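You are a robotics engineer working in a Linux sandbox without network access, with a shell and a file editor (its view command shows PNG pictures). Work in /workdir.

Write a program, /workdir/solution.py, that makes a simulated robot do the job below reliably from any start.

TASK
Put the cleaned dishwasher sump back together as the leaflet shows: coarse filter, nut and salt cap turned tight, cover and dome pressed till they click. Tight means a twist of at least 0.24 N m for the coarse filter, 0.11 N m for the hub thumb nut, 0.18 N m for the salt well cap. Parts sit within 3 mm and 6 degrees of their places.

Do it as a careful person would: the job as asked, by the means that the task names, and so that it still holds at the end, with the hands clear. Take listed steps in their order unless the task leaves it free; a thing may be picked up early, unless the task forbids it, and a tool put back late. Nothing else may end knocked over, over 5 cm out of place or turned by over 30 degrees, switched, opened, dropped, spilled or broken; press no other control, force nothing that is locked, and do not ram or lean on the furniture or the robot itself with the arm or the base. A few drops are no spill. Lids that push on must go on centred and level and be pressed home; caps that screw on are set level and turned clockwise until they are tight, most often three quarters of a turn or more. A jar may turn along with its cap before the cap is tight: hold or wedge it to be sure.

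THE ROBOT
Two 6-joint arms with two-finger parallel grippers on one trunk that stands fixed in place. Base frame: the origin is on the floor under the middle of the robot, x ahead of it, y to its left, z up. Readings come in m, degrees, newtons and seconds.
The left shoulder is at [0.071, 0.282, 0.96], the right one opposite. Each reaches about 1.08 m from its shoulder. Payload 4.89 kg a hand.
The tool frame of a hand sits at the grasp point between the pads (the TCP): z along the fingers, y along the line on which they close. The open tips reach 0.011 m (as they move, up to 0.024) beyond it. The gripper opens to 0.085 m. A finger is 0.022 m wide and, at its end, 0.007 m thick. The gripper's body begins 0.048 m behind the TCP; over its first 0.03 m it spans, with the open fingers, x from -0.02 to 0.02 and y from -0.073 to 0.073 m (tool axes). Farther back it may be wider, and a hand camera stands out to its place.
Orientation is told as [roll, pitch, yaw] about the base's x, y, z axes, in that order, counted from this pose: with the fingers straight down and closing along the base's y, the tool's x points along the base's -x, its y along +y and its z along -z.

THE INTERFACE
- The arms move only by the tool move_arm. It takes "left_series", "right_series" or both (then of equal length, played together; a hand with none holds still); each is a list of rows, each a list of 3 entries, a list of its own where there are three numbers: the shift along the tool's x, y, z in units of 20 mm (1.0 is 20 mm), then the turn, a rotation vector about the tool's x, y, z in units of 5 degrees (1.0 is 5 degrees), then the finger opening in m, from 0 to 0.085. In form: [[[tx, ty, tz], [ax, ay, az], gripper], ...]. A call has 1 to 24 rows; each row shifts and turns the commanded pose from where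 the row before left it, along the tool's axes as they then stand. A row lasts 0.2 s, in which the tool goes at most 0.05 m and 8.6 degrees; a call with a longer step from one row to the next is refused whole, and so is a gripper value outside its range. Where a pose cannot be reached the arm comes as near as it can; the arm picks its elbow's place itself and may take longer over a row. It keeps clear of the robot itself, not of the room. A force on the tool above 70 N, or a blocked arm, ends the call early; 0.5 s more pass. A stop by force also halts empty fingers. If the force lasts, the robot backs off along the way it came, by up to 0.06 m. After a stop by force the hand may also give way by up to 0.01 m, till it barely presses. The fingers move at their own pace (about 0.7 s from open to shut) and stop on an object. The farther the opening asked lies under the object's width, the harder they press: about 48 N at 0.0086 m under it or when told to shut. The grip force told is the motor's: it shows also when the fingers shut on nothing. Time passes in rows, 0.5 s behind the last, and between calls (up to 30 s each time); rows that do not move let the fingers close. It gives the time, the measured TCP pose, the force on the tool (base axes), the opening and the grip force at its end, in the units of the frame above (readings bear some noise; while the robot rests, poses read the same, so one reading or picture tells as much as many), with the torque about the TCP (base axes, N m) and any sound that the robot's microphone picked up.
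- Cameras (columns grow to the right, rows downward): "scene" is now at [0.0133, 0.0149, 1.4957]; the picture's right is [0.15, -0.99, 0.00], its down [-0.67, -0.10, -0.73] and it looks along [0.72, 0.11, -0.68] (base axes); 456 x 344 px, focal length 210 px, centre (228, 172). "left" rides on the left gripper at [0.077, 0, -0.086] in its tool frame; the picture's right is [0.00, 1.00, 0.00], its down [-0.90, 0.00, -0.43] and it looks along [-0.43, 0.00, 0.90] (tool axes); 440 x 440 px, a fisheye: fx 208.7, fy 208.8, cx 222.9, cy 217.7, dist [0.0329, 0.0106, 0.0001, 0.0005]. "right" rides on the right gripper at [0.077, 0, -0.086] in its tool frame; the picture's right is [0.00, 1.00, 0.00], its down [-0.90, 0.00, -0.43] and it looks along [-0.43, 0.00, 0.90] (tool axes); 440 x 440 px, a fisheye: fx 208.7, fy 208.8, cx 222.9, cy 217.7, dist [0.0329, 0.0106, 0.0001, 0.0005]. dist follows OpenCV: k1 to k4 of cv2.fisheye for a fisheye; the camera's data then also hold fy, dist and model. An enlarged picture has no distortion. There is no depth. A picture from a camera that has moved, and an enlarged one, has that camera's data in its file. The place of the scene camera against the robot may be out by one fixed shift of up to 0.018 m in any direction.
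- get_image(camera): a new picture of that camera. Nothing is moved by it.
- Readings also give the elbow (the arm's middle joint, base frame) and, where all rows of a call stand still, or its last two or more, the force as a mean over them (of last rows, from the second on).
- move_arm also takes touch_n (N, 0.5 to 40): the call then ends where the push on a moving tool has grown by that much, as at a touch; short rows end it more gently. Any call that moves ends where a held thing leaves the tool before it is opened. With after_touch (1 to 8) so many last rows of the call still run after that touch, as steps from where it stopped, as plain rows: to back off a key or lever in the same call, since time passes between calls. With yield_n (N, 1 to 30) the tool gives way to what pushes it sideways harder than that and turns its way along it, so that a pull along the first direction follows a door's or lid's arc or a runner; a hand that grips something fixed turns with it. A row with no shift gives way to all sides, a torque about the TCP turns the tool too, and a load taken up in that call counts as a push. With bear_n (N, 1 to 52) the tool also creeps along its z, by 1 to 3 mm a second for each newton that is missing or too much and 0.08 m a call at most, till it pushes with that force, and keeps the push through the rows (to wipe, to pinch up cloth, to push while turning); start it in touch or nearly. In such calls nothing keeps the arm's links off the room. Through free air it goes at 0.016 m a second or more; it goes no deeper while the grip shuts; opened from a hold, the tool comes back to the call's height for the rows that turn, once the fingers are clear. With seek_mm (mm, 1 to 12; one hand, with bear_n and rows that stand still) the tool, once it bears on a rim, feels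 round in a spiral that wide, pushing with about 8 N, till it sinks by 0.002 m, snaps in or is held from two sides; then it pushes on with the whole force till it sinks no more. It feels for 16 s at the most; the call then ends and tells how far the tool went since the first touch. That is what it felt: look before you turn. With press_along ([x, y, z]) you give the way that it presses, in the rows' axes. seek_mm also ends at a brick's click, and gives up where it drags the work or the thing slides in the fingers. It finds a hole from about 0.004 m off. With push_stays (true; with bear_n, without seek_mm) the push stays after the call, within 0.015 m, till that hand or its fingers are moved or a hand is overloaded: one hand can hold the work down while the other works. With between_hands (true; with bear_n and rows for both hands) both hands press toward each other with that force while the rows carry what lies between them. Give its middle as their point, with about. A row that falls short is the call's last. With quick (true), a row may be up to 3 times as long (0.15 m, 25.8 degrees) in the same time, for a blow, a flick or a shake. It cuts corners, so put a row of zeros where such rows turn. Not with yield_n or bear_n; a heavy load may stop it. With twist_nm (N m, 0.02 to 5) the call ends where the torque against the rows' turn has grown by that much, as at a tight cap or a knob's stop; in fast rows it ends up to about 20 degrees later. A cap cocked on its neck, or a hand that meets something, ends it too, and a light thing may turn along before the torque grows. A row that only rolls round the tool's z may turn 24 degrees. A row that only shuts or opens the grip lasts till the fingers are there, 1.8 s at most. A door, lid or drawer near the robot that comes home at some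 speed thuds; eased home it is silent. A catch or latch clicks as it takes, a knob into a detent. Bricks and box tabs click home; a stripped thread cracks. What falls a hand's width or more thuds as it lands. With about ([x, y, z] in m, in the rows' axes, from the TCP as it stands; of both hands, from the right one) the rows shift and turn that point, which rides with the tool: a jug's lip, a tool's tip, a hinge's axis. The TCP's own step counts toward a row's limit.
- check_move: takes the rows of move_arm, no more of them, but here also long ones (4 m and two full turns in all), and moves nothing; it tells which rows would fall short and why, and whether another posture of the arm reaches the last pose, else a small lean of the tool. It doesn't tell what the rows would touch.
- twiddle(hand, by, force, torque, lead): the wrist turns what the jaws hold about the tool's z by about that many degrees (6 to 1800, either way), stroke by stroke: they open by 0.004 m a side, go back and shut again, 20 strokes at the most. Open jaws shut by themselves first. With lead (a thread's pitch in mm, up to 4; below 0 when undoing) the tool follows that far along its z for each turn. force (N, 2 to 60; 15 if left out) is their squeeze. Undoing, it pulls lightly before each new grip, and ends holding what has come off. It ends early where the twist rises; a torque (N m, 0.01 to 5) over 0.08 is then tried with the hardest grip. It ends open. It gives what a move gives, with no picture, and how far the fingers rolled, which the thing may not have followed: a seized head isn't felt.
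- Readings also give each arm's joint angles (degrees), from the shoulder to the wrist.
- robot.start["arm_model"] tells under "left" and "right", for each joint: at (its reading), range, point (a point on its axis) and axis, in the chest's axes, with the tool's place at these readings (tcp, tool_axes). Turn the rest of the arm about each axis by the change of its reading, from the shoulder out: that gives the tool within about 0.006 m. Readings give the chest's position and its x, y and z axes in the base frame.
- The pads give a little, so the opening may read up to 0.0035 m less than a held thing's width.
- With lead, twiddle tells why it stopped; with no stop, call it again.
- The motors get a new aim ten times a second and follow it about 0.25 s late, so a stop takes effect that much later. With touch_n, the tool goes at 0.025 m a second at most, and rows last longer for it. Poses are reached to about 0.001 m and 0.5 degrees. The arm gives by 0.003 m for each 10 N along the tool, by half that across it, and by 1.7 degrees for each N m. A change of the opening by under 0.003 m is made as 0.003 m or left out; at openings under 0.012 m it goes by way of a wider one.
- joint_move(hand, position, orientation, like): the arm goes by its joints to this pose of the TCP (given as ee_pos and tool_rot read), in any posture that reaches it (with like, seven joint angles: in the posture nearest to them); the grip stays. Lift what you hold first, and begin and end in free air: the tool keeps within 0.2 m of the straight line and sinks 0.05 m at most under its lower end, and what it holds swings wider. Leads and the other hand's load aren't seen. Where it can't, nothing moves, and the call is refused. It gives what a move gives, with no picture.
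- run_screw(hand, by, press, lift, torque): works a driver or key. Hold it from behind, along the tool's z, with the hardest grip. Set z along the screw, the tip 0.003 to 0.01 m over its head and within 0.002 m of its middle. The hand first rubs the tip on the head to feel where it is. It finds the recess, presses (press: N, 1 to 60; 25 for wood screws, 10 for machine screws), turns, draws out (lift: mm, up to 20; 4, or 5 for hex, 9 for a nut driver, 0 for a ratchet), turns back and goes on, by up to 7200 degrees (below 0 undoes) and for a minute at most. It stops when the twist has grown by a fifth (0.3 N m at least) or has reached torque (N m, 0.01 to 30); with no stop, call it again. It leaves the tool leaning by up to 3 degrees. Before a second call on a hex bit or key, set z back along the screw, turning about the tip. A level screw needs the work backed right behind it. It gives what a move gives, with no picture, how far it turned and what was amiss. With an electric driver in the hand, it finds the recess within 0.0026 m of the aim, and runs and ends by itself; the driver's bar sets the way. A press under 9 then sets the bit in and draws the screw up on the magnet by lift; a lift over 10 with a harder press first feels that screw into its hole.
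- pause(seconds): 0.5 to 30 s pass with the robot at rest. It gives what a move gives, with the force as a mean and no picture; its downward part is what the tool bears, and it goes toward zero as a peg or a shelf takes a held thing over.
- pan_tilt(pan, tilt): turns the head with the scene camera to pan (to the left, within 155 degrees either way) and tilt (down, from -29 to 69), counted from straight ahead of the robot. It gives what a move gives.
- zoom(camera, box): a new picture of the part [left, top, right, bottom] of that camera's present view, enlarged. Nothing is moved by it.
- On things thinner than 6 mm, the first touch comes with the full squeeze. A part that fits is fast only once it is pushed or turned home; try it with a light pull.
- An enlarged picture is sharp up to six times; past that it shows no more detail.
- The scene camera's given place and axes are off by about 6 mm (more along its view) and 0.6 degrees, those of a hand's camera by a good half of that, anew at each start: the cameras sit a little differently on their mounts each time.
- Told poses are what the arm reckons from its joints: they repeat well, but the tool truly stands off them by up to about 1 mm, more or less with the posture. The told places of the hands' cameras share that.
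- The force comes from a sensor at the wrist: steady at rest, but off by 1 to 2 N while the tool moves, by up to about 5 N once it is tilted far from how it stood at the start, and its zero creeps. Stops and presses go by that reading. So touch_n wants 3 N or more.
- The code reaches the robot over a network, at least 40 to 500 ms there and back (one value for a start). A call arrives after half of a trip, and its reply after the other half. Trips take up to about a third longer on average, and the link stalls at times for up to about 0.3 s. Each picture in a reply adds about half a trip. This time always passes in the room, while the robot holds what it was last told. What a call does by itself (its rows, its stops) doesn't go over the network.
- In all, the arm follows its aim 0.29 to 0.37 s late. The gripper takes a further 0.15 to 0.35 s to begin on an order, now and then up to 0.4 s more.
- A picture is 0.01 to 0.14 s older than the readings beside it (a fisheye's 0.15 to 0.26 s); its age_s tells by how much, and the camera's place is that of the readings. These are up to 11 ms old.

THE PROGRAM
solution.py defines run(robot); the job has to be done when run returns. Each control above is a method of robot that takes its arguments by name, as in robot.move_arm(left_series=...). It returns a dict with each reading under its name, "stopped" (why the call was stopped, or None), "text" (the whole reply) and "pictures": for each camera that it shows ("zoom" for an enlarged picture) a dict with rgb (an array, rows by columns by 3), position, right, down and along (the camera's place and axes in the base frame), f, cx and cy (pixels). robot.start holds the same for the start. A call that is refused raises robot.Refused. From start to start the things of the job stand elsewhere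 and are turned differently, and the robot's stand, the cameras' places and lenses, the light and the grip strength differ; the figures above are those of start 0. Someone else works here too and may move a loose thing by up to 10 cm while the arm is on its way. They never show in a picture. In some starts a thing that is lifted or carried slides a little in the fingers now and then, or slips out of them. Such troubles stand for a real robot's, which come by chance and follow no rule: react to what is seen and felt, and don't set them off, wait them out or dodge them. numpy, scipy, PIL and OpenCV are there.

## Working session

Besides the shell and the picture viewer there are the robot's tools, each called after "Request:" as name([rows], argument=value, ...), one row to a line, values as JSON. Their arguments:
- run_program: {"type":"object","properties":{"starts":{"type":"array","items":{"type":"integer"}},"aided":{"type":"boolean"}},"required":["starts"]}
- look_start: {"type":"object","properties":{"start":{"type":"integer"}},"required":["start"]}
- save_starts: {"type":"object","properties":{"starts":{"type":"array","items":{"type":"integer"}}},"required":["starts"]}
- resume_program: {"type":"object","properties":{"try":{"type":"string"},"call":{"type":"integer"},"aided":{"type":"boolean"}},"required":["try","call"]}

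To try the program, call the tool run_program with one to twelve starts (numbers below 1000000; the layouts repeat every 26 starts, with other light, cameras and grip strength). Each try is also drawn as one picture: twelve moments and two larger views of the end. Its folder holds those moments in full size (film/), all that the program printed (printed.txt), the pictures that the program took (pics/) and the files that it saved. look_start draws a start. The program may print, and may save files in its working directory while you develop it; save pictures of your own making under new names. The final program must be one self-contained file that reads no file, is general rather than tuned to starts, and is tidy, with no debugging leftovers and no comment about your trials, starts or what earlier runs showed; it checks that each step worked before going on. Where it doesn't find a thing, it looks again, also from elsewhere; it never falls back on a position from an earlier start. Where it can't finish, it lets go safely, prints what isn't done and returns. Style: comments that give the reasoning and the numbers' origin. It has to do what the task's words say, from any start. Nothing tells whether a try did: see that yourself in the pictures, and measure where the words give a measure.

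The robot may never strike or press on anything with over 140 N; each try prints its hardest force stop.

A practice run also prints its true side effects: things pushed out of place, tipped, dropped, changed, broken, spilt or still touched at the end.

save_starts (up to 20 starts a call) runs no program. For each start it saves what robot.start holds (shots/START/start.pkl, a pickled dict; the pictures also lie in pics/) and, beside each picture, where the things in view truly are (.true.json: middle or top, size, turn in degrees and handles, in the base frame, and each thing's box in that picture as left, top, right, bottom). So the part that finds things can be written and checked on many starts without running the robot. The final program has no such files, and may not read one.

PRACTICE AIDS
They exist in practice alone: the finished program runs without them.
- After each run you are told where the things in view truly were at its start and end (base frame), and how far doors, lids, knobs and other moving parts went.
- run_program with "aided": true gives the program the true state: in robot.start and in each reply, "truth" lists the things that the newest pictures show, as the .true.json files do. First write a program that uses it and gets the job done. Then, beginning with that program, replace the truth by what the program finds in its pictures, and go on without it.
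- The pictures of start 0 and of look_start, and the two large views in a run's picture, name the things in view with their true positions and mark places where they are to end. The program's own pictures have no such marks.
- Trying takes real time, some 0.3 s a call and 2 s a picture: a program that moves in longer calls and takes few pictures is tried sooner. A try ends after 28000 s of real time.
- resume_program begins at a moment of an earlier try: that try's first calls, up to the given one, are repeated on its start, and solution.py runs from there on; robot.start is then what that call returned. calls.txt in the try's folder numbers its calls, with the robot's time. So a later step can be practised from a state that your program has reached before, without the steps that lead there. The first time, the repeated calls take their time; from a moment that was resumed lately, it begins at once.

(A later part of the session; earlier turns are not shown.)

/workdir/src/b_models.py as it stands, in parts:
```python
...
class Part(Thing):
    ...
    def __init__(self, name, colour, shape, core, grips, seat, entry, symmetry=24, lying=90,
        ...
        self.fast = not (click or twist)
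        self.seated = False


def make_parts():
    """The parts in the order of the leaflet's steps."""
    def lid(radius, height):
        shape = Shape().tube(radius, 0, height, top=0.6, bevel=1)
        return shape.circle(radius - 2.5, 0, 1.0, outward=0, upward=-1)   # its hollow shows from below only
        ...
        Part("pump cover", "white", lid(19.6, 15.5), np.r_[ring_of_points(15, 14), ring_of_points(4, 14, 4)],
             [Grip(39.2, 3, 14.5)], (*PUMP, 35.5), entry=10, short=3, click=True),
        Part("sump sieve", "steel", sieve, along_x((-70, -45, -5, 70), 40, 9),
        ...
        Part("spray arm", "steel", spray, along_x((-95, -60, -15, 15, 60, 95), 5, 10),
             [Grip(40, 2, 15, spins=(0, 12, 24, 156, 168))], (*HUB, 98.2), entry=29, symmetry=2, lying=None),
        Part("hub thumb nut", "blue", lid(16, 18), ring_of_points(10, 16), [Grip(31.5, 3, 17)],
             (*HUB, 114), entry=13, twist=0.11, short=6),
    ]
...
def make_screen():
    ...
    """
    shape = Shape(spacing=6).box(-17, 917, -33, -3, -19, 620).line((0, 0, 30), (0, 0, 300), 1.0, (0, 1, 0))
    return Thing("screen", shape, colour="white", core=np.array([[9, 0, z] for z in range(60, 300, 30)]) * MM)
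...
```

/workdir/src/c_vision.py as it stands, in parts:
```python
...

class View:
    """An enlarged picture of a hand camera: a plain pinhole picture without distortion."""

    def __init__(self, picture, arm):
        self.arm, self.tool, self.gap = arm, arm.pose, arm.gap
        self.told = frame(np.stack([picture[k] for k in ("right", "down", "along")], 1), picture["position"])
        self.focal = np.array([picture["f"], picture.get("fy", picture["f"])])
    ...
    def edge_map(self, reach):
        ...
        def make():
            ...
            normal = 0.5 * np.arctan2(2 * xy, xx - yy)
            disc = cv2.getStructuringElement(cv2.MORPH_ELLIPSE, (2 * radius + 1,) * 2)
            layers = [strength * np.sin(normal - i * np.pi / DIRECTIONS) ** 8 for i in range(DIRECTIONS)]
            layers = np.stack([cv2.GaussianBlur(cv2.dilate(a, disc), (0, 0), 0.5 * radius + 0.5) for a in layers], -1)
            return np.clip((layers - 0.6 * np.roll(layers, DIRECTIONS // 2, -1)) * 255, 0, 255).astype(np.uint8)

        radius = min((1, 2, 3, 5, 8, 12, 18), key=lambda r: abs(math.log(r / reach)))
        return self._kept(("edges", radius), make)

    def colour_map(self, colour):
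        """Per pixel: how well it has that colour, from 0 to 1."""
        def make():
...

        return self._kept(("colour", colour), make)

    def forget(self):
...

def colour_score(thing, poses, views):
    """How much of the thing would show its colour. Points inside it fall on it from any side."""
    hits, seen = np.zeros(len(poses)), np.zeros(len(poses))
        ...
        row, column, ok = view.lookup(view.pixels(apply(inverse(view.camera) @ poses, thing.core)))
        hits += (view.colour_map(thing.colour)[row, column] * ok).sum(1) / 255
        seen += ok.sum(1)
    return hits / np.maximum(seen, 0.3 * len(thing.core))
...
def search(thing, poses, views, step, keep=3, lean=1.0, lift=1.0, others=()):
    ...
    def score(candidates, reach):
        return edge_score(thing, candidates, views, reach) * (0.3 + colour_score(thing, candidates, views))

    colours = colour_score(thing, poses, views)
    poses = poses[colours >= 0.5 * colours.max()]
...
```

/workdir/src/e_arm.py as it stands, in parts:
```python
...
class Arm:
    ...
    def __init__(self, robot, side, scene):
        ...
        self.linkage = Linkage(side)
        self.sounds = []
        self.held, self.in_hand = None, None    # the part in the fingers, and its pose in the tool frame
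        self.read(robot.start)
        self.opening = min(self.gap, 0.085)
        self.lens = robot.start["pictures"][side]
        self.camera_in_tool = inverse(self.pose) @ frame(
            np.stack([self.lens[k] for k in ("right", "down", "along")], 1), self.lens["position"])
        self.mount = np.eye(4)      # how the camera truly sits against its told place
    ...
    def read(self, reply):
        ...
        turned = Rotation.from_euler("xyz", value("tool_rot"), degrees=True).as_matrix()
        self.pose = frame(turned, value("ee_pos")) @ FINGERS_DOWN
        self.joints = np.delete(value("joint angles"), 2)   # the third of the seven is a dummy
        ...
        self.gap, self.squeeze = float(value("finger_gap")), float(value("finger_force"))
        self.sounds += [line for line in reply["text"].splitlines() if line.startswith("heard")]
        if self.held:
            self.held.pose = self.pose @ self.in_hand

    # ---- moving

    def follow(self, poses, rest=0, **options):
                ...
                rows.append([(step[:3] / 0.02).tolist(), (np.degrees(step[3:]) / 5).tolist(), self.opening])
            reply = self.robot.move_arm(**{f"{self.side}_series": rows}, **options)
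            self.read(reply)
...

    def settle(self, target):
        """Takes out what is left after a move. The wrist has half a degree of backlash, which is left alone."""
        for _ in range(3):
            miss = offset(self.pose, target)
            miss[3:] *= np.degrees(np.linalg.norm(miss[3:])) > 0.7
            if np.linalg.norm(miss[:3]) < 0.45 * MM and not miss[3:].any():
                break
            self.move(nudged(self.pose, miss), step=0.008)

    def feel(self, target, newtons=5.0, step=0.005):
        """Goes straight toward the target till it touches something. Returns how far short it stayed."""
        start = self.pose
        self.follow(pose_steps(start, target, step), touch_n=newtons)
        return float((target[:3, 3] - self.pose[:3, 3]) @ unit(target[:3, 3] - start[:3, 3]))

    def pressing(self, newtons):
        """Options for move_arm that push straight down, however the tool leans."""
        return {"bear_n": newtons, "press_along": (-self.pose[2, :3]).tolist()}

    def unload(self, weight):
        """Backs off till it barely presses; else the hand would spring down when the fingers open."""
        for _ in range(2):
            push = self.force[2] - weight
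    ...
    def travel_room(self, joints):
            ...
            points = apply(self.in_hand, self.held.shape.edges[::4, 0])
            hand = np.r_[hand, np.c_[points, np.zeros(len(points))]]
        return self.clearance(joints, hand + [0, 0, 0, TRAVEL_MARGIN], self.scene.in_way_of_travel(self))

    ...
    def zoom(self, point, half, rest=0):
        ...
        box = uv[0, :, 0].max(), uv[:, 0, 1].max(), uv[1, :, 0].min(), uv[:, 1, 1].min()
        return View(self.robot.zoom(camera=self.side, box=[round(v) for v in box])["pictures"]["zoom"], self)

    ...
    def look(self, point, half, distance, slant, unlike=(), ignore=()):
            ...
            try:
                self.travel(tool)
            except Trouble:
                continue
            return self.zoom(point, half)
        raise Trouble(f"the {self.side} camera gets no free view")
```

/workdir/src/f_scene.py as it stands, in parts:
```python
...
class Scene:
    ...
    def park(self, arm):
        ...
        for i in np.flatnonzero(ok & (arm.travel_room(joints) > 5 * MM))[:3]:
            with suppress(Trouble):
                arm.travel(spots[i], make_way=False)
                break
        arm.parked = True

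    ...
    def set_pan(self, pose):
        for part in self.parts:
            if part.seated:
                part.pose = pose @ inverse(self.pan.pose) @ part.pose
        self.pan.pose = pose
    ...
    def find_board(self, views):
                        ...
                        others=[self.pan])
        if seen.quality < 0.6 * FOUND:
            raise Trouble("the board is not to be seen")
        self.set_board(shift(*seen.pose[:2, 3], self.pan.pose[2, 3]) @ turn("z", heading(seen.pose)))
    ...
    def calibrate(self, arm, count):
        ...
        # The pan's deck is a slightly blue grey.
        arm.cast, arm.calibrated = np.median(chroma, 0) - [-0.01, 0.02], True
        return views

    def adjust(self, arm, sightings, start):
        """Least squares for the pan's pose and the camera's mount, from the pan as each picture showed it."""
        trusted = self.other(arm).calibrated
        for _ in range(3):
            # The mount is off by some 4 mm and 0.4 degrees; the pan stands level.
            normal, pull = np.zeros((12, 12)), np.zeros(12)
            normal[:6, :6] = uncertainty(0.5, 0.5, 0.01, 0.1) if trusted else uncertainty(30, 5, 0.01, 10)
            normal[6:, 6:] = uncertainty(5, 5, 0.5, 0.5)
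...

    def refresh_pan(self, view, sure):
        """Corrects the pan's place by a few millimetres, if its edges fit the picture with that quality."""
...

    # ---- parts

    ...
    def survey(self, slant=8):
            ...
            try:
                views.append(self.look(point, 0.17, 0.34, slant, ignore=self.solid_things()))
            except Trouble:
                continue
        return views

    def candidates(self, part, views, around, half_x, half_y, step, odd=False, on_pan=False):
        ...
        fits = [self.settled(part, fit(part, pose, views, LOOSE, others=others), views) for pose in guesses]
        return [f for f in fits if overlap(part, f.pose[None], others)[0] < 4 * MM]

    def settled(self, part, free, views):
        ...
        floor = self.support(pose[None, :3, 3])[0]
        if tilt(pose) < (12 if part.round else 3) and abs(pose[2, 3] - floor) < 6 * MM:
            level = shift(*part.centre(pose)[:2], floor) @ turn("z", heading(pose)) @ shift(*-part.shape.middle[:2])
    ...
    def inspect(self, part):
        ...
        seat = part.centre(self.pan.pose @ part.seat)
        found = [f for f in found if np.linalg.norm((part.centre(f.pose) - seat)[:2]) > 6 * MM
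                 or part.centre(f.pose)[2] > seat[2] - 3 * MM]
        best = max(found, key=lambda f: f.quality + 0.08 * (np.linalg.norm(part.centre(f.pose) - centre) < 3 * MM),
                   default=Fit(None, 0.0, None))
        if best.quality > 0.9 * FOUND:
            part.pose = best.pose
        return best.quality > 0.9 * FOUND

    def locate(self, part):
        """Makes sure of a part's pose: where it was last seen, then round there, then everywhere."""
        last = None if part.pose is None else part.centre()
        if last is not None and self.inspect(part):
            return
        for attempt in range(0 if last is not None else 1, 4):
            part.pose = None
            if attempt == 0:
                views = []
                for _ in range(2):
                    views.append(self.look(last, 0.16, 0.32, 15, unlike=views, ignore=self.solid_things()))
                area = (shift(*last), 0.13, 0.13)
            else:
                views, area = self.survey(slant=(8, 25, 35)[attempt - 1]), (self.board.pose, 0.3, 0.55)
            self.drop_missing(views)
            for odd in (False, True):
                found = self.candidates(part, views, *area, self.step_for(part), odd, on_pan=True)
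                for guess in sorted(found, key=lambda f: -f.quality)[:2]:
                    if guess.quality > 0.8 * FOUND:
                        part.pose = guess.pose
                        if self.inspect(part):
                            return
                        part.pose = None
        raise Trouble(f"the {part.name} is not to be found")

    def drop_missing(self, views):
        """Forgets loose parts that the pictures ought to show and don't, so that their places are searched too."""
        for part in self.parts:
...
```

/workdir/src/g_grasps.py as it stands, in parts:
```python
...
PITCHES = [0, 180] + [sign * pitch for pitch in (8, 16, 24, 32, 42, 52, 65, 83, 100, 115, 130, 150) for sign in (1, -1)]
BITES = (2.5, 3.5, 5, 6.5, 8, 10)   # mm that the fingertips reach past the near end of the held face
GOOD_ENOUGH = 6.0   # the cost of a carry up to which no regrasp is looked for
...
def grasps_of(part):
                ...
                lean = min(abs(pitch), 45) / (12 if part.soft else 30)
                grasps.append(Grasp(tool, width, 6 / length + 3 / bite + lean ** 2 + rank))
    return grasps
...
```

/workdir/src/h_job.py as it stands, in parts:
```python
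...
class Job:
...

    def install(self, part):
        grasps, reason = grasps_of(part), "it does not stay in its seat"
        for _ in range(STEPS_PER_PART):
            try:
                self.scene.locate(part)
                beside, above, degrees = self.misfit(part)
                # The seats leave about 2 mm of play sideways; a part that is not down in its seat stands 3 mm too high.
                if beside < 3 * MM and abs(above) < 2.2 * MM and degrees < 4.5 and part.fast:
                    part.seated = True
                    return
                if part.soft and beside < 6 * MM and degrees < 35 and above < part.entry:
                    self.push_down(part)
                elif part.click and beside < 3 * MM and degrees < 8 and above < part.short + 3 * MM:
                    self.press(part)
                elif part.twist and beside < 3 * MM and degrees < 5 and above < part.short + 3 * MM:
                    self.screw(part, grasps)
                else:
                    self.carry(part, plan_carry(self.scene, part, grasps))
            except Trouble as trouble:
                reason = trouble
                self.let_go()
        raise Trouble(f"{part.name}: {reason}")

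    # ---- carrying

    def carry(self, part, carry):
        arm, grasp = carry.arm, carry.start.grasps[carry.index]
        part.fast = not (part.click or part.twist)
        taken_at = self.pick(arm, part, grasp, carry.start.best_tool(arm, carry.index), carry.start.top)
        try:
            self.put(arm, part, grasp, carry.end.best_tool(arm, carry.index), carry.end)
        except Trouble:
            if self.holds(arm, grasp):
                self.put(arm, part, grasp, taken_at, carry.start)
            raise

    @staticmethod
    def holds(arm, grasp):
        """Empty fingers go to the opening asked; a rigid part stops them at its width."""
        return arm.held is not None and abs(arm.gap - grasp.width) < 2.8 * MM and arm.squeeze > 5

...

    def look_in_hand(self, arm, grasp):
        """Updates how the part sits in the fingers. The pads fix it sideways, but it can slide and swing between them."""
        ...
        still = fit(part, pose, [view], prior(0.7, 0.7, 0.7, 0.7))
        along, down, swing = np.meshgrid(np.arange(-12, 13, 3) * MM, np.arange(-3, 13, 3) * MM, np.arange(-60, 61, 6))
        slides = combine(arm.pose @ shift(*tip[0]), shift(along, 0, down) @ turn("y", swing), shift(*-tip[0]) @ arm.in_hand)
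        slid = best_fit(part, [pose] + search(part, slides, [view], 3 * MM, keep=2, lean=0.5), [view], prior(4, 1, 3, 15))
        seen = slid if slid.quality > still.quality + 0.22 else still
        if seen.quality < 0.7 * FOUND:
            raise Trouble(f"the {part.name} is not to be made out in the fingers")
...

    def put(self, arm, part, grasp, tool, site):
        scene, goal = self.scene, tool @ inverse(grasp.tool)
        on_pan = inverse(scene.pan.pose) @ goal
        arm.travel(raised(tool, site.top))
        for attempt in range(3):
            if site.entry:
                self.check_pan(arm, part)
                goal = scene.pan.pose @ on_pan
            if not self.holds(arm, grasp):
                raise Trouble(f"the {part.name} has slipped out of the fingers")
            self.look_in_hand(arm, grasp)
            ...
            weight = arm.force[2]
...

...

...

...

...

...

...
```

```bash
cd /workdir; cp -r src /tmp/src_025; cat > /tmp/e1.py <<'E'
exec(open('/workdir/tools/ed.py').read())
# ---- models
sub('src/b_models.py','(*PUMP, 35.5), entry=10, short=3, click=True','(*PUMP, 36.3), entry=10, short=2, click=True')
sub('src/b_models.py','spins=(0, 12, 24, 156, 168)','spins=(0, 10, 170)')
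sub('src/b_models.py','(*HUB, 114), entry=13, twist=0.11, short=6)','(*HUB, 114), entry=14, twist=0.11, short=6.5)')
sub('src/b_models.py','''Shape(spacing=6).box(-17, 917, -33, -3, -19, 620).line((0, 0, 30), (0, 0, 300), 1.0, (0, 1, 0))''',
 '''Shape(spacing=6).box(-17, 917, -33, -3, -19, 620).box(-17, 917, -55, -15, -32, 620)
    shape.line((0, 0, 30), (0, 0, 300), 1.0, (0, 1, 0))''')
sub('src/b_models.py','''        self.seated = False
''','''        self.seated = False
        self.last_seen = None           # where to look first while its pose is unknown

    def lose(self):
        if self.pose is not None:
            self.pose, self.last_seen = None, self.centre()
''')
# ---- vision
sub('src/c_vision.py','''self.told = frame(np.stack([picture[k] for k in ("right", "down", "along")], 1), picture["position"])''',
 '''self.told = arm.bias @ camera_pose(picture)''')
sub('src/c_vision.py','''class View:
''','''def camera_pose(picture):
    return frame(np.stack([picture[key] for key in ("right", "down", "along")], 1), picture["position"])


def disc(radius):
    return cv2.getStructuringElement(cv2.MORPH_ELLIPSE, (2 * radius + 1,) * 2)


def nearest_radius(pixels):
    """Maps are kept for a few radii only."""
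    return min((1, 2, 3, 5, 8, 12, 18), key=lambda radius: abs(math.log(radius / pixels)))


class View:
''')
sub('src/c_vision.py','''            disc = cv2.getStructuringElement(cv2.MORPH_ELLIPSE, (2 * radius + 1,) * 2)
''','')
sub('src/c_vision.py','''            layers = np.stack([cv2.GaussianBlur(cv2.dilate(a, disc), (0, 0), 0.5 * radius + 0.5) for a in layers], -1)''',
'''            layers = np.stack([cv2.GaussianBlur(cv2.dilate(layer, disc(radius)), (0, 0), 0.5 * radius + 0.5)
                               for layer in layers], -1)''')
sub('src/c_vision.py','''        radius = min((1, 2, 3, 5, 8, 12, 18), key=lambda r: abs(math.log(r / reach)))
''','''        radius = nearest_radius(reach)
''')
sub('src/c_vision.py','''    def colour_map(self, colour):
        """Per pixel: how well it has that colour, from 0 to 1."""''','''    def colour_map(self, colour, reach=0):
        """Per pixel: how well that colour shows within reach (pixels), from 0 to 255."""''')
sub('src/c_vision.py','''        return self._kept(("colour", colour), make)
''','''        plain, radius = self._kept(colour, make), reach and nearest_radius(reach)
        return self._kept((colour, radius), lambda: cv2.dilate(plain, disc(radius)))
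''')
sub('src/c_vision.py','''def colour_score(thing, poses, views):
    """How much of the thing would show its colour. Points inside it fall on it from any side."""''',
'''def colour_score(thing, poses, views, reach=0):
    """How much of the thing would lie within reach (m) of its colour. Points inside it fall on it from any side."""''')
sub('src/c_vision.py','''        hits += (view.colour_map(thing.colour)[row, column] * ok).sum(1) / 255
''','''        if ok.any():
            pixels = reach * view.scale(poses[ok.any(1), :3, 3].mean(0))
            hits += (view.colour_map(thing.colour, pixels)[row, column] * ok).sum(1) / 255
''')
sub('src/c_vision.py','''(0.3 + colour_score(thing, candidates, views))

    colours = colour_score(thing, poses, views)''','''(0.3 + colour_score(thing, candidates, views, reach / 2))

    colours = colour_score(thing, poses, views, 0.3 * step)''')
# ---- arm
sub('src/e_arm.py','''        self.read(robot.start)
''','''        self.bias = np.eye(4)                   # makes this arm's told poses agree with the other's
        self.read(robot.start)
''')
sub('src/e_arm.py','''inverse(self.pose) @ frame(
            np.stack([self.lens[k] for k in ("right", "down", "along")], 1), self.lens["position"])''','inverse(self.pose) @ camera_pose(self.lens)')
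sub('src/e_arm.py','self.pose = frame(turned, value("ee_pos")) @ FINGERS_DOWN','self.pose = self.bias @ frame(turned, value("ee_pos")) @ FINGERS_DOWN')
sub('src/e_arm.py','''        self.sounds = []
''','''        self.clicks = 0
''')
sub('src/e_arm.py','''        self.sounds += [line for line in reply["text"].splitlines() if line.startswith("heard")]
        if self.held:
            self.held.pose = self.pose @ self.in_hand

''','''        heard = " ".join(line for line in reply["text"].splitlines() if line.startswith("heard"))
        self.clicks += "snap" in heard or "click" in heard
        if self.held:
            self.held.pose = self.pose @ self.in_hand

    def ask(self, control, **arguments):
        try:
            return getattr(self.robot, control)(**arguments)
        except self.robot.Refused as refusal:
            raise Trouble(f"{control} was refused: {refusal}") from refusal

''')
sub('src/e_arm.py','reply = self.robot.move_arm(**{f"{self.side}_series": rows}, **options)','reply = self.ask("move_arm", **{f"{self.side}_series": rows}, **options)')
sub('src/e_arm.py','self.robot.zoom(camera=self.side,','self.ask("zoom", camera=self.side,')
cut('src/e_arm.py','    def settle(self, target):','    def pressing(','''    def settle(self, target):
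        """Takes out what is left after a move, less the half millimetre by which the arm overshoots."""
        miss = target[:3, 3] - self.pose[:3, 3]
        if np.linalg.norm(miss) > 0.8 * MM:
            self.move(self.sparing(shift(*-0.5 * MM * unit(miss)) @ target), step=0.008)

    def sparing(self, target):
        """The wrist has 0.7 degrees of backlash, so chasing a smaller miss only turns it the other way."""
        close = np.degrees(np.linalg.norm(offset(self.pose, target)[3:])) < 0.8
        return frame(self.pose[:3, :3], target[:3, 3]) if close else target

    def feel(self, target, newtons=5.0, step=0.005):
        """Goes straight toward the target till it touches something. Returns how far short it stayed.

        The arm misses its aim by the same amount as long as it keeps its direction,
        so each further call in that direction takes out the miss of the one before.
        """
        start = self.pose
        self.follow(pose_steps(start, self.sparing(target), step), touch_n=newtons)
        return float((target[:3, 3] - self.pose[:3, 3]) @ unit(target[:3, 3] - start[:3, 3]))

''')
sub('src/e_arm.py','''            hand = np.r_[hand, np.c_[points, np.zeros(len(points))]]
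''','''            # The far ends of a long part swing wider.
            hand = np.r_[hand, np.c_[points, 0.08 * np.hypot(points[:, 0], points[:, 1])]]
''')
sub('src/e_arm.py','''            try:
                self.travel(tool)
            except Trouble:
                continue
            return self.zoom(point, half)
''','''            with suppress(Trouble):
                self.travel(tool)
                return self.zoom(point, half)
''')
# ---- scene
sub('src/f_scene.py','''        arm.cast, arm.calibrated = np.median(chroma, 0) - [-0.01, 0.02], True
        return views''','''        arm.cast, arm.calibrated = np.median(chroma, 0) - [-0.01, 0.02], True
        if self.other(arm).calibrated:
            # Each arm's told poses are off by a millimetre or so, but much the same all over the board.
            arm.bias, self.pan.pose = start @ inverse(self.pan.pose), start
            arm.rest(1)
        return views''')
sub('src/f_scene.py','''        trusted = self.other(arm).calibrated
''','')
sub('src/f_scene.py','uncertainty(0.5, 0.5, 0.01, 0.1) if trusted else uncertainty(30, 5, 0.01, 10)','uncertainty(2, 1.5, 0.01, 0.2) if self.other(arm).calibrated else uncertainty(30, 5, 0.01, 10)')
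cut('src/f_scene.py','    def refresh_pan(','    # ---- parts','''    def measure_pan(self, views):
        """Climbs to the best fit nearby: the rim's edges run 2.5 mm apart, so that a fit may rest on the wrong one."""
        edges, others = Thing("", self.pan.shape), self.solid_things(self.pan)
        best = Fit(self.pan.pose, 0.0, None)
        for _ in range(4):
            before = best
            best = best_fit(edges, combine(before.pose, grid(0.0025, 0.0025, 0.0025)), views,
                            uncertainty(3, 0.05, 0.01, 1), others=others)
            if np.linalg.norm(offset(before.pose, best.pose)[:3]) < 1.5 * MM:
                break
        return Fit(shift(*best.pose[:2, 3], self.pan.pose[2, 3]) @ turn("z", heading(best.pose)), best.quality, None)

    def locate_pan(self):
        """Makes sure of the pan's place. Screwing drags it by a millimetre or two, and someone may move it."""
        views = []
        for attempt in range(5):
            half, distance = (0.16, 0.3) if attempt < 2 else (0.26, 0.4)
            views.append(self.look(self.pan.centre(), half, distance, 18, views, self.solid_things()))
            if attempt >= 2:
                found = self.search_pan(self.pan.pose, views[2:], 0.13, 0.13)
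                if found.quality > 0.8 * FOUND:
                    self.set_pan(shift(*found.pose[:2, 3], self.pan.pose[2, 3]) @ turn("z", heading(found.pose)))
            seen = self.measure_pan(views)
            # One picture is enough to confirm the place, but not to change it.
            unmoved = np.ptp(apply(np.array([seen.pose, self.pan.pose]), self.pan.core), axis=0).max() < MM
            if seen.quality > 0.85 * FOUND and (attempt or unmoved):
                self.set_pan(seen.pose)
                return
        raise Trouble("the pan is not to be seen")

''')
sub('src/f_scene.py','''        for part in self.parts:
            if part.seated:
                part.pose = pose @''','''        for part in self.parts:
            if part.pose is not None and self.over_pan(part.centre()):
                part.pose = pose @''')
sub('src/f_scene.py','''        return [f for f in fits if overlap(part, f.pose[None], others)[0] < 4 * MM]
''','''        return [f for f in fits if self.plausible(part, f.pose)]

    def plausible(self, part, pose):
        """No part reaches into the board or another thing, nor lies within or round another loose part."""
        others, outline = self.solid_things(part), apply(pose, part.shape.edges[:, 0])
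        for other in others:
            if other in self.parts and not self.over_pan(other.centre()):
                middle = apply(inverse(other.pose), np.r_[part.centre(pose)[:2], other.centre()[2]][None])[0]
                if np.all((middle > other.shape.low - 3 * MM) & (middle < other.shape.high + 3 * MM)):
                    return False
        return overlap(part, pose[None], others)[0] < 4 * MM and self.room[0].distance(outline, 0.0).min() > -3 * MM \\
            and self.board.distance(outline, 0.0).min() > -3 * MM
''')
sub('src/f_scene.py','''if tilt(pose) < (12 if part.round else 3) and abs(pose[2, 3] - floor) < 6 * MM:''','''if tilt(pose) < 12 and abs(pose[2, 3] - floor) < 6 * MM:''')
sub('src/f_scene.py','''        found = [f for f in found if np.linalg.norm((part.centre(f.pose) - seat)[:2]) > 6 * MM
                 or part.centre(f.pose)[2] > seat[2] - 3 * MM]
''','''        found = [f for f in found if self.plausible(part, f.pose) and
                 (np.linalg.norm((part.centre(f.pose) - seat)[:2]) > 6 * MM or part.centre(f.pose)[2] > seat[2] - 3 * MM)]
''')
sub('src/f_scene.py','''        if best.quality > 0.9 * FOUND:
            part.pose = best.pose
        return best.quality > 0.9 * FOUND
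''','''        in_seat = best.quality > 0 and np.linalg.norm(part.centre(best.pose) - seat) < 8 * MM
        seen = best.quality > FOUND * (0.9 if in_seat else 1.1)
        if seen:
            part.pose = best.pose
        return seen
''')
cut('src/f_scene.py','    def locate(self, part):','    def drop_missing','''    def locate(self, part):
        """Makes sure of a part's pose: where it was last seen, then round there, then everywhere."""
        if part.pose is not None and self.inspect(part):
            return
        part.lose()
        last = part.last_seen
        for attempt in range(0 if last is not None else 1, 4):
            if attempt == 0:
                views, area = [], (shift(*last), 0.13, 0.13)
                for _ in range(3):
                    with suppress(Trouble):
                        views.append(self.look(last, 0.16, 0.32, 15, unlike=views, ignore=self.solid_things()))
            else:
                views, area = self.survey(slant=(8, 25, 35)[attempt - 1]), (self.board.pose, 0.3, 0.55)
            self.drop_missing(views)
            for odd in (False, True):
                found = self.candidates(part, views, *area, self.step_for(part), odd, on_pan=True)
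                for guess in sorted(found, key=lambda f: -f.quality)[:2]:
                    if guess.quality > 0.8 * FOUND:
                        part.pose = guess.pose
                        with suppress(Trouble):
                            if self.inspect(part):
                                return
                        part.pose = None
        raise Trouble(f"the {part.name} is not to be found")

''')
sub('src/f_scene.py','''quality < 0.6 * FOUND:
                    part.pose = None''','''quality < 0.6 * FOUND:
                    part.lose()''')
sub('src/f_scene.py','''            try:
                views.append(self.look(point, 0.17, 0.34, slant, ignore=self.solid_things()))
            except Trouble:
                continue
''','''            with suppress(Trouble):
                views.append(self.look(point, 0.17, 0.34, slant, ignore=self.solid_things()))
''')
# ---- grasps
sub('src/g_grasps.py','BITES = (2.5, 3.5, 5, 6.5, 8, 10)   #','BITES = (3.2, 4.2, 5.2, 6.5, 8, 10)   #')
sub('src/g_grasps.py','''                grasps.append(Grasp(tool, width, 6 / length + 3 / bite + lean ** 2 + rank))''',
'''                # The fingers ride up over a shallow edge, the more so on rubber.
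                shallow = ((7 if part.soft else 4.5) / bite) ** 2
                grasps.append(Grasp(tool, width, 6 / length + shallow + lean ** 2 + rank))''')
E
python /tmp/e1.py && cat > /tmp/e2.py <<'E'
exec(open('/workdir/tools/ed.py').read())
cut('src/h_job.py','    def install(self, part):','    def look_in_hand','''    def install(self, part):
        grasps, reason, fastenings = grasps_of(part), "it does not stay in its seat", 0
        for step in range(STEPS_PER_PART):
            try:
                if step:
                    self.scene.locate_pan()
                self.scene.locate(part)
                beside, above, degrees = self.misfit(part)
                # The seats leave about 2 mm of play sideways; a part that is not down in its seat stands 3 mm too high.
                if beside < 2.7 * MM and abs(above) < 2.2 * MM and degrees < 4.5 and part.fast:
                    part.seated = True
                    return
                if part.soft:
                    started, fasten = beside < 6 * MM and degrees < 35 and above < part.entry, self.push_down
                else:
                    started = (part.click or part.twist) and beside < 3 * MM and degrees < 7 and above < part.short + 3 * MM
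                    fasten = self.press if part.click else self.screw
                # What does not go home in two tries is taken off and set on anew.
                if started and fastenings < 2:
                    fastenings += 1
                    fasten(part, grasps)
                else:
                    fastenings = 0
                    self.carry(part, plan_carry(self.scene, part, grasps))
            except Trouble as trouble:
                reason = trouble
                self.let_go()
        raise Trouble(f"{part.name}: {reason}")

    # ---- carrying

    def carry(self, part, carry):
        arm, grasp = carry.arm, carry.start.grasps[carry.index]
        taken_at = self.pick(arm, part, grasp, carry.start.best_tool(arm, carry.index), carry.start.top)
        clicks = arm.clicks
        try:
            self.put(arm, part, grasp, carry.end.best_tool(arm, carry.index), carry.end)
        except Trouble:
            if self.holds(arm, grasp) and not self.scene.over_pan(part.centre(carry.start.pose)):
                self.put(arm, part, grasp, taken_at, carry.start)
            raise
        part.fast |= part.click and arm.clicks > clicks

    @staticmethod
    def holds(arm, grasp):
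        """Empty fingers go to the opening asked. A rigid part stops them at its width, rubber at half of it."""
        least = 0.3 * grasp.width if arm.held and arm.held.soft else grasp.width - 2.8 * MM
        return arm.held is not None and least < arm.gap < grasp.width + 2.8 * MM and arm.squeeze > 5

    def pick(self, arm, part, grasp, tool, top):
        """Returns the tool pose at which the part was taken."""
        arm.opening = min(grasp.width + 2 * PLAY, 0.085)
        arm.travel(raised(tool, top))
        if arm.feel(raised(tool, 25 * MM), 4) > 3 * MM:
            raise Trouble(f"something is in the way to the {part.name}")
        # Someone may have moved it meanwhile, and this hand's own camera tells best where the fingers must go.
        view = arm.zoom(part.centre(), part.shape.radius + 0.012, rest=2)
        seen = fit(part, part.pose, [view], uncertainty(1, 0.3, 1, 2), others=self.scene.solid_things(part))
        moved = part.centre(seen.pose) - part.centre()
        if seen.quality < 0.7 * FOUND or np.linalg.norm(moved) > 4 * MM:
            raise Trouble(f"the {part.name} is no longer where it was")
        part.pose, tool = shift(*moved) @ part.pose, shift(*moved) @ tool
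        if arm.feel(raised(tool, 13 * MM), 4) > 2 * MM or arm.feel(tool, 4, step=0.003) > 2 * MM:
            raise Trouble(f"the fingers do not get round the {part.name}")
        arm.set_opening(0 if part.soft else grasp.width - SQUEEZE)
        arm.held, arm.in_hand = part, inverse(arm.pose) @ part.pose
        # The pan weighs some 20 N, and a part that is caught in it would lift it.
        guarded = top if self.scene.over_pan(part.centre()) else 10 * MM
        if self.holds(arm, grasp) and arm.feel(raised(tool, guarded), 7, step=0.004) > 3 * MM and self.holds(arm, grasp):
            part.fast |= part.click
            raise Trouble(f"the {part.name} does not come free")
        if not self.holds(arm, grasp):
            raise Trouble(f"the {part.name} is not in the fingers")
        part.fast = not (part.click or part.twist)
        if arm.move(raised(tool, top), step=0.012) or not self.holds(arm, grasp):
            raise Trouble(f"the {part.name} has slipped out of the fingers")
        return tool

''')
sub('src/h_job.py','''        slid = best_fit(part, [pose] + search(part, slides, [view], 3 * MM, keep=2, lean=0.5), [view], prior(4, 1, 3, 15))
        seen = slid if slid.quality > still.quality + 0.22 else still
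''','''        guesses = [pose] + search(part, slides[len(slides) // 2 % 21::21], [view], 3 * MM, keep=1, lean=0.3)
        guesses += search(part, slides, [view], 3 * MM, keep=2, lean=0.5)
        # One picture tells little of depth, so a big swing has to fit clearly better than a small one.
        slid = max((fit(part, guess, [view], prior(4, 1, 3, 15)) for guess in guesses),
                   key=lambda f: f.quality - angle_between(f.pose[:3, 2], pose[:3, 2]) / 250)
        seen = slid if slid.quality > still.quality + 0.15 else still
''')
sub('src/h_job.py','''        along, down, swing = np.meshgrid(np.arange(-12, 13, 3) * MM, np.arange(-3, 13, 3) * MM, np.arange(-60, 61, 6))
        slides = combine(arm.pose @ shift(*tip[0]), shift(along, 0, down) @ turn("y", swing), shift(*-tip[0]) @ arm.in_hand)
        guesses = [pose] + search(part, slides[len(slides) // 2 % 21::21], [view], 3 * MM, keep=1, lean=0.3)
        guesses += search(part, slides, [view], 3 * MM, keep=2, lean=0.5)
''','''        along, down = np.meshgrid(np.arange(-12, 13, 3) * MM, np.arange(-3, 13, 3) * MM)
        guesses = [pose]
        for most in (6, 60):
            slides = combine(arm.pose @ shift(*tip[0]), shift(along, 0, down), turn("y", np.arange(-most, most + 1, 6)),
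                             shift(*-tip[0]) @ arm.in_hand)
            guesses += search(part, slides, [view], 3 * MM, keep=2, lean=0.5)
''')
cut('src/h_job.py','    def put(self','    # ---- fastening','''    def put(self, arm, part, grasp, tool, site):
        goal = tool @ inverse(grasp.tool)
        arm.travel(raised(tool, site.top))
        for _ in range(2):
            if not self.holds(arm, grasp):
                raise Trouble(f"the {part.name} has slipped out of the fingers")
            self.look_in_hand(arm, grasp)
            tool = self.aim(arm, grasp, goal, site)
            arm.move(arm.sparing(raised(tool, site.top)))
            weight = arm.force[2]
            short, before = self.lower(arm, tool, site), site.entry + 5 * MM
            # A part that bears on a rim is felt in; there may be a second rim farther down.
            while site.low + 2 * MM < short < before - MM and site.entry and not part.soft and self.holds(arm, grasp):
                arm.rest(3, seek_mm=4, **arm.pressing(8))
                arm.unload(weight)
                short, before = self.lower(arm, frame(arm.pose[:3, :3], [*arm.pose[:2, 3], tool[2, 3]]), site), short
            if -5 * MM < short < site.low + 2 * MM or not site.entry or not self.holds(arm, grasp):
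                break
            arm.feel(raised(arm.pose, site.top - short), 7)
        else:
            raise Trouble(f"the {part.name} does not go into its seat")
        arm.unload(weight)
        arm.held = None
        arm.set_opening(grasp.width + 2 * PLAY)
        if site.entry and not (part.click or part.twist):
            part.pose = goal
        arm.move(raised(arm.pose, 10 * MM), step=0.004)
        arm.move(raised(tool, site.top), step=0.012)

    @staticmethod
    def lower(arm, tool, site):
        """Goes down till it touches, slowly from where that may happen. Returns the height left."""
        for height in site.entry + np.array([11, 4]) * MM:
            if arm.pose[2, 3] > tool[2, 3] + height + 2 * MM and arm.feel(raised(tool, height)) > 2 * MM:
                break
        else:
            # The arm gives by 1.5 mm before it feels 5 N.
            arm.feel(raised(tool, -6 * MM), step=0.002)
        return arm.pose[2, 3] - tool[2, 3]

    def let_go(self):
        """After trouble: sets down whatever is still held, and lifts the hands clear."""
        for arm in self.scene.arms:
            if arm.held and arm.squeeze > 5 and arm.gap > 2 * MM:
                weight = arm.force[2]
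                arm.feel(raised(arm.pose, self.scene.board.pose[2, 3] - arm.pose[2, 3]), 4, step=0.003)
                arm.unload(weight)
            elif arm.held:
                arm.held.lose()
            if arm.held:
                arm.held = None
                arm.set_opening(arm.gap + 2 * PLAY)
            height = self.scene.clutter.pose[2, 3] + 0.11 - arm.pose[2, 3]
            if height > 0 and not arm.parked:
                arm.feel(raised(arm.pose, height), 10)

''')
cut('src/h_job.py','    def reach_over(','    def best_stroke','''    def reach_over(self, part, height):
        """Brings the fingers over a part that stands that high in its seat. Returns the arm and its pushing pose."""
        site = Site(self.scene, part, self.seat_of(part), pushes_on(part), entry=height)
        costs = {arm: site.costs[arm].min(1) + [push.cost for push in site.grasps] + 0.5 * arm.parked for arm in site.costs}
        arm = min(costs, key=lambda a: costs[a].min())
        if not np.isfinite(costs[arm].min()):
            raise Trouble(f"no finger reaches the {part.name}")
        index = costs[arm].argmin()
        arm.opening, tool = site.grasps[index].width, site.best_tool(arm, index)
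        arm.travel(raised(tool, site.top))
        return arm, tool, site

    def push_down(self, part, _):
        arm, tool, site = self.reach_over(part, part.entry + 10 * MM)
        if arm.feel(raised(tool, site.entry)) < 2 * MM:
            arm.feel(raised(tool, 0.5 * MM), step=0.003)
        arm.move(raised(tool, site.top), step=0.01)
        part.pose = self.seat_of(part)

    def press(self, part, _):
        """Push fits take up to 45 N; the push grows only till the click is heard."""
        arm, tool, site = self.reach_over(part, part.short + 3 * MM)
        clicks = arm.clicks
        if abs(self.lower(arm, tool, site)) < site.entry:
            for newtons in (15, 28, 40, 52):
                if arm.clicks == clicks:
                    arm.rest(8, **arm.pressing(newtons))
        part.fast = arm.clicks > clicks
        arm.move(raised(tool, site.top), step=0.01)
        part.pose = self.seat_of(part)

''')
sub('src/h_job.py','''        self.check_pan(arm, part)
        arm.settle(raised(tool_at(0, 0), top))
        if arm.feel(tool_at(0, height), 4) > 2 * MM:''','''        if arm.feel(tool_at(0, height + 15 * MM), 4) > 2 * MM or arm.feel(tool_at(0, height), 4) > 2 * MM:''')
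sub('src/h_job.py','''        height, turned, snug = max(self.misfit(part)[1], 0), 0.0, False

        def tool_at(spin, above):
            return self.seat_of(part) @''','''        height, turned, snug = max(self.misfit(part)[1], 0), 0.0, False
        # On its thread the part is centred, so that it tells the axis as well as the pan does.
        seat = shift(*(part.pose - self.seat_of(part))[:2, 3] / 2) @ self.seat_of(part)

        def tool_at(spin, above):
            return seat @''')
sub('src/h_job.py','heading(inverse(self.seat_of(part)) @ arm.pose @','heading(inverse(seat) @ arm.pose @')
sub('src/h_job.py','lever = arm.pose[:3, 3] - self.seat_of(part)[:3, 3]','lever = arm.pose[:3, 3] - seat[:3, 3]')
E
python /tmp/e2.py; cat > src/i_run.py <<'E'


def run(robot):
    job = Job(robot)
    try:
        job.prepare()
        for part in job.scene.parts:
            job.install(part)
    except Trouble as trouble:
        # Later parts cover earlier ones, so it does not go on past a part that is missing.
        print(f"Stopped: {trouble}. Not done:", ", ".join(part.name for part in job.scene.parts if not part.seated))
    with suppress(Trouble):
        job.let_go()
        for arm in job.scene.arms:
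            job.scene.park(arm)
E
python -c "
exec(open('/workdir/tools/lib.py').read())"; for n in 0 2 9 10; do python tools/p1.py $n | cut -c1-200; done
```

```text
== layout 0
check valve    n90 1.3s l 3.4 pitch 24 w11 c2.4 tipz 17.5
pump cover     n156 0.6s l 2.5 pitch 24 w39 c1.7 tipz 8.4
sump sieve     n360 0.2s l 3.1 pitch 16 w11 c1.1 tipz 15.0
fine filter    n152 1.0s l 3.0 pitch 16 w51 c2.1 tipz 61.6
coarse filter  n156 0.4s l 4.8 pitch 42 w52 c3.2 tipz 55.5
feed pipe      n156 1.6s r 1.0 pitch 8 w24 c0.9 tipz 60.3
salt seal      n184 3.6s l 8.4 pitch 8 w6 c7.1 tipz 5.0
float          n156 1.5s r 3.4 pitch 24 w30 c2.0 tipz 11.0
salt well cap  n156 3.4s r 1.8 pitch 24 w58 c1.4 tipz 10.1 -> [ 720. -210.  749.] yaw 0.00 tilt 0.00 | l 1.2 pitch 16 w58 c1.1 tipz 9.0
float dome     n156 1.9s r 2.5 pitch 32 w45 c1.9 tipz 20.9
bearing ring   n156 2.0s l 2.3 pitch 0 w32 c1.9 tipz 2.9
spray arm      n357 0.5s l 1.5 pitch 8 w40 c1.1 tipz 7.2
hub thumb nut  n156 2.6s l 0.8 pitch 0 w32 c0.8 tipz 7.0
== layout 2
check valve    n90 1.7s l 2.2 pitch 8 w11 c1.5 tipz 14.7
pump cover     n156 1.7s r 1.5 pitch 16 w39 c1.3 tipz 7.4
sump sieve     n360 0.3s l 0.9 pitch 0 w11 c0.8 tipz 14.0
fine filter    n152 1.8s r 2.1 pitch 8 w51 c1.5 tipz 59.7
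coarse filter  n156 11.0s l 4.3 pitch 100 w52 c3.2 tipz 52.7 -> [754.59 210.   768.95] yaw 180.00 tilt 83.00 | l 3.0 pitch 8 w52 c1.1 tipz 49.9
feed pipe      n156 0.5s r 3.3 pitch 32 w24 c1.9 tipz 63.4
salt seal      n184 1.3s r 5.1 pitch 0 w6 c4.2 tipz 3.8
float          n156 0.6s r 2.1 pitch 8 w30 c1.5 tipz 9.4
salt well cap  n156 1.8s r 0.8 pitch 0 w58 c0.8 tipz 8.0
float dome     n156 1.6s r 0.9 pitch 8 w45 c0.9 tipz 17.8
bearing ring   n156 0.9s r 3.9 pitch 16 w32 c2.8 tipz 4.6
spray arm      n357 2.1s no grasp brings the spray arm to its seat
hub thumb nut  n156 2.1s r 1.3 pitch 16 w32 c1.1 tipz 8.0
== layout 9
check valve    n90 1.4s l 1.5 pitch 0 w11 c1.4 tipz 14.5
pump cover     n156 1.4s l 1.6 pitch 16 w39 c1.3 tipz 7.4
sump sieve     n360 0.2s l 1.1 pitch 0 w11 c0.8 tipz 14.0
fine filter    n152 1.7s l 1.6 pitch 0 w51 c1.4 tipz 59.5
coarse filter  n156 1.4s l 3.4 pitch 24 w52 c2.0 tipz 53.0
feed pipe      n156 3.0s r 2.5 pitch 32 w24 c1.9 tipz 63.4 -> [ 750. -220.  749.] yaw 0.00 tilt 0.00 | l 1.2 pitch 16 w24 c1.1 tipz 61.0
salt seal      n184 1.7s r 5.2 pitch 0 w6 c4.2 tipz 3.8
float          n156 2.0s l 2.3 pitch 16 w30 c1.7 tipz 10.0
salt well cap  n156 2.0s r 0.9 pitch 8 w58 c0.9 tipz 8.3
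float dome     n156 0.7s r 1.8 pitch 24 w45 c1.4 tipz 19.6
bearing ring   n156 1.5s l 3.0 pitch 8 w32 c2.0 tipz 3.1
spray arm      n357 1.8s no grasp brings the spray arm to its seat
hub thumb nut  n156 2.3s l 0.9 pitch 8 w32 c0.9 tipz 7.3
== layout 10
check valve    n90 1.1s l 3.5 pitch 24 w11 c2.4 tipz 17.5
pump cover     n156 1.4s l 0.9 pitch 0 w39 c0.8 tipz 4.5
sump sieve     n360 0.3s l 0.9 pitch 0 w11 c0.8 tipz 14.0
fine filter    n152 8.8s l 3.1 pitch 100 w51 c2.9 tipz 57.0 -> [753.15 300.   774.5 ] yaw 180.00 tilt 90.00 | l 4.7 pitch 24 w51 c2.5 tipz 62.5
coarse filter  n156 3.4s l 8.1 pitch 65 w52 c5.0 tipz 58.5
feed pipe      n156 3.5s r 0.8 pitch 0 w24 c0.8 tipz 60.0 -> [ 710. -270.  749.] yaw 0.00 tilt 0.00 | l 1.3 pitch 16 w24 c1.1 tipz 61.0
salt seal      n184 1.4s r 5.1 pitch 0 w6 c4.2 tipz 3.8
float          n156 1.4s r 2.6 pitch 16 w30 c1.7 tipz 10.0
salt well cap  n156 1.6s r 2.9 pitch 32 w58 c1.9 tipz 11.4
float dome     n156 0.9s r 1.7 pitch 24 w45 c1.4 tipz 19.6
bearing ring   n156 1.3s l 3.9 pitch 16 w32 c2.8 tipz 4.6
spray arm      n357 2.1s no grasp brings the spray arm to its seat
hub thumb nut  n156 0.8s r 2.5 pitch 32 w32 c1.9 tipz 10.4
```

```bash
cd /workdir; cat > tools/p2.py <<'E'
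exec(open('/workdir/tools/p1.py').read().split("if __name__")[0])
for spins in ((0,8,16,164,172),(0,12,24,156,168)):
  print(spins)
  for n in (0,1,2,4,5,6,9,10,11):
    sc=truth_scene(n)
    for p in sc.parts[:11]: p.pose=sc.pan.pose@p.seat; p.seated=True
    p=sc.parts[11]; p.grips[0].spins=spins; G=grasps_of(p)
    seat=Site(sc,p,sc.pan.pose@p.seat,G,p.short,p.entry)
    out=[]
    for a,c in seat.costs.items():
        t=c.min(1)+[g.cost for g in G]; i=t.argmin()
        out.append(f"{a.side} n{np.isfinite(t).sum()} {t.min():.1f} {gdesc(G[i],p) if np.isfinite(t.min()) else ''}")
    print(n,(sc.pan.pose@p.seat)[:2,3],out)
E
python tools/p2.py
```

```text
(0, 8, 16, 164, 172)
0 [0.86 0.09] ['right n205 1.7 pitch 24 w40 c1.4 tipz 7.1', 'left n408 1.0 pitch 0 w40 c0.8 tipz 5.0']
1 [0.88 0.03] ['right n243 1.4 pitch 16 w40 c1.1 tipz 6.0', 'left n337 1.1 pitch 8 w40 c0.9 tipz 5.3']
2 [ 0.93 -0.07] ['right n176 1.7 pitch 24 w40 c1.4 tipz 7.1', 'left n83 3.5 pitch 42 w40 c2.9 tipz 10.2']
4 [0.88 0.13] ['right n107 2.3 pitch 32 w40 c1.9 tipz 8.4', 'left n394 1.0 pitch 0 w40 c0.8 tipz 5.0']
5 [0.93 0.1 ] ['right n43 3.6 pitch 42 w40 c2.9 tipz 10.2', 'left n203 1.3 pitch 16 w40 c1.1 tipz 6.0']
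6 [ 0.88 -0.02] ['right n342 1.3 pitch 16 w40 c1.1 tipz 6.0', 'left n0 inf ']
9 [0.93 0.13] ['right n23 4.2 pitch 52 w40 c3.3 tipz 11.9', 'left n231 1.3 pitch 16 w40 c1.1 tipz 6.0']
10 [0.93 0.08] ['right n59 3.5 pitch 42 w40 c2.9 tipz 10.2', 'left n194 1.7 pitch 24 w40 c1.4 tipz 7.1']
11 [0.93 0.08] ['right n59 3.5 pitch 42 w40 c2.9 tipz 10.2', 'left n194 1.7 pitch 24 w40 c1.4 tipz 7.1']
(0, 12, 24, 156, 168)
0 [0.86 0.09] ['right n182 1.7 pitch 24 w40 c1.4 tipz 7.1', 'left n383 0.9 pitch 0 w40 c0.8 tipz 5.0']
1 [0.88 0.03] ['right n203 1.6 pitch 16 w40 c1.1 tipz 6.0', 'left n268 1.0 pitch 8 w40 c0.9 tipz 5.3']
2 [ 0.93 -0.07] ['right n169 1.7 pitch 24 w40 c1.4 tipz 7.1', 'left n78 2.6 pitch 32 w40 c1.9 tipz 8.4']
4 [0.88 0.13] ['right n111 2.3 pitch 32 w40 c1.9 tipz 8.4', 'left n396 0.9 pitch 0 w40 c0.8 tipz 5.0']
5 [0.93 0.1 ] ['right n63 3.5 pitch 32 w40 c1.9 tipz 8.4', 'left n182 1.5 pitch 16 w40 c1.1 tipz 6.0']
6 [ 0.88 -0.02] ['right n275 1.1 pitch 8 w40 c0.9 tipz 5.3', 'left n10 5.8 pitch 65 w40 c3.2 tipz 12.5']
9 [0.93 0.13] ['right n39 3.9 pitch 42 w40 c2.9 tipz 10.2', 'left n212 1.3 pitch 16 w40 c1.1 tipz 6.0']
10 [0.93 0.08] ['right n63 3.0 pitch 32 w40 c1.9 tipz 8.4', 'left n180 1.7 pitch 24 w40 c1.4 tipz 7.1']
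11 [0.93 0.08] ['right n63 3.0 pitch 32 w40 c1.9 tipz 8.4', 'left n180 1.7 pitch 24 w40 c1.4 tipz 7.1']
```

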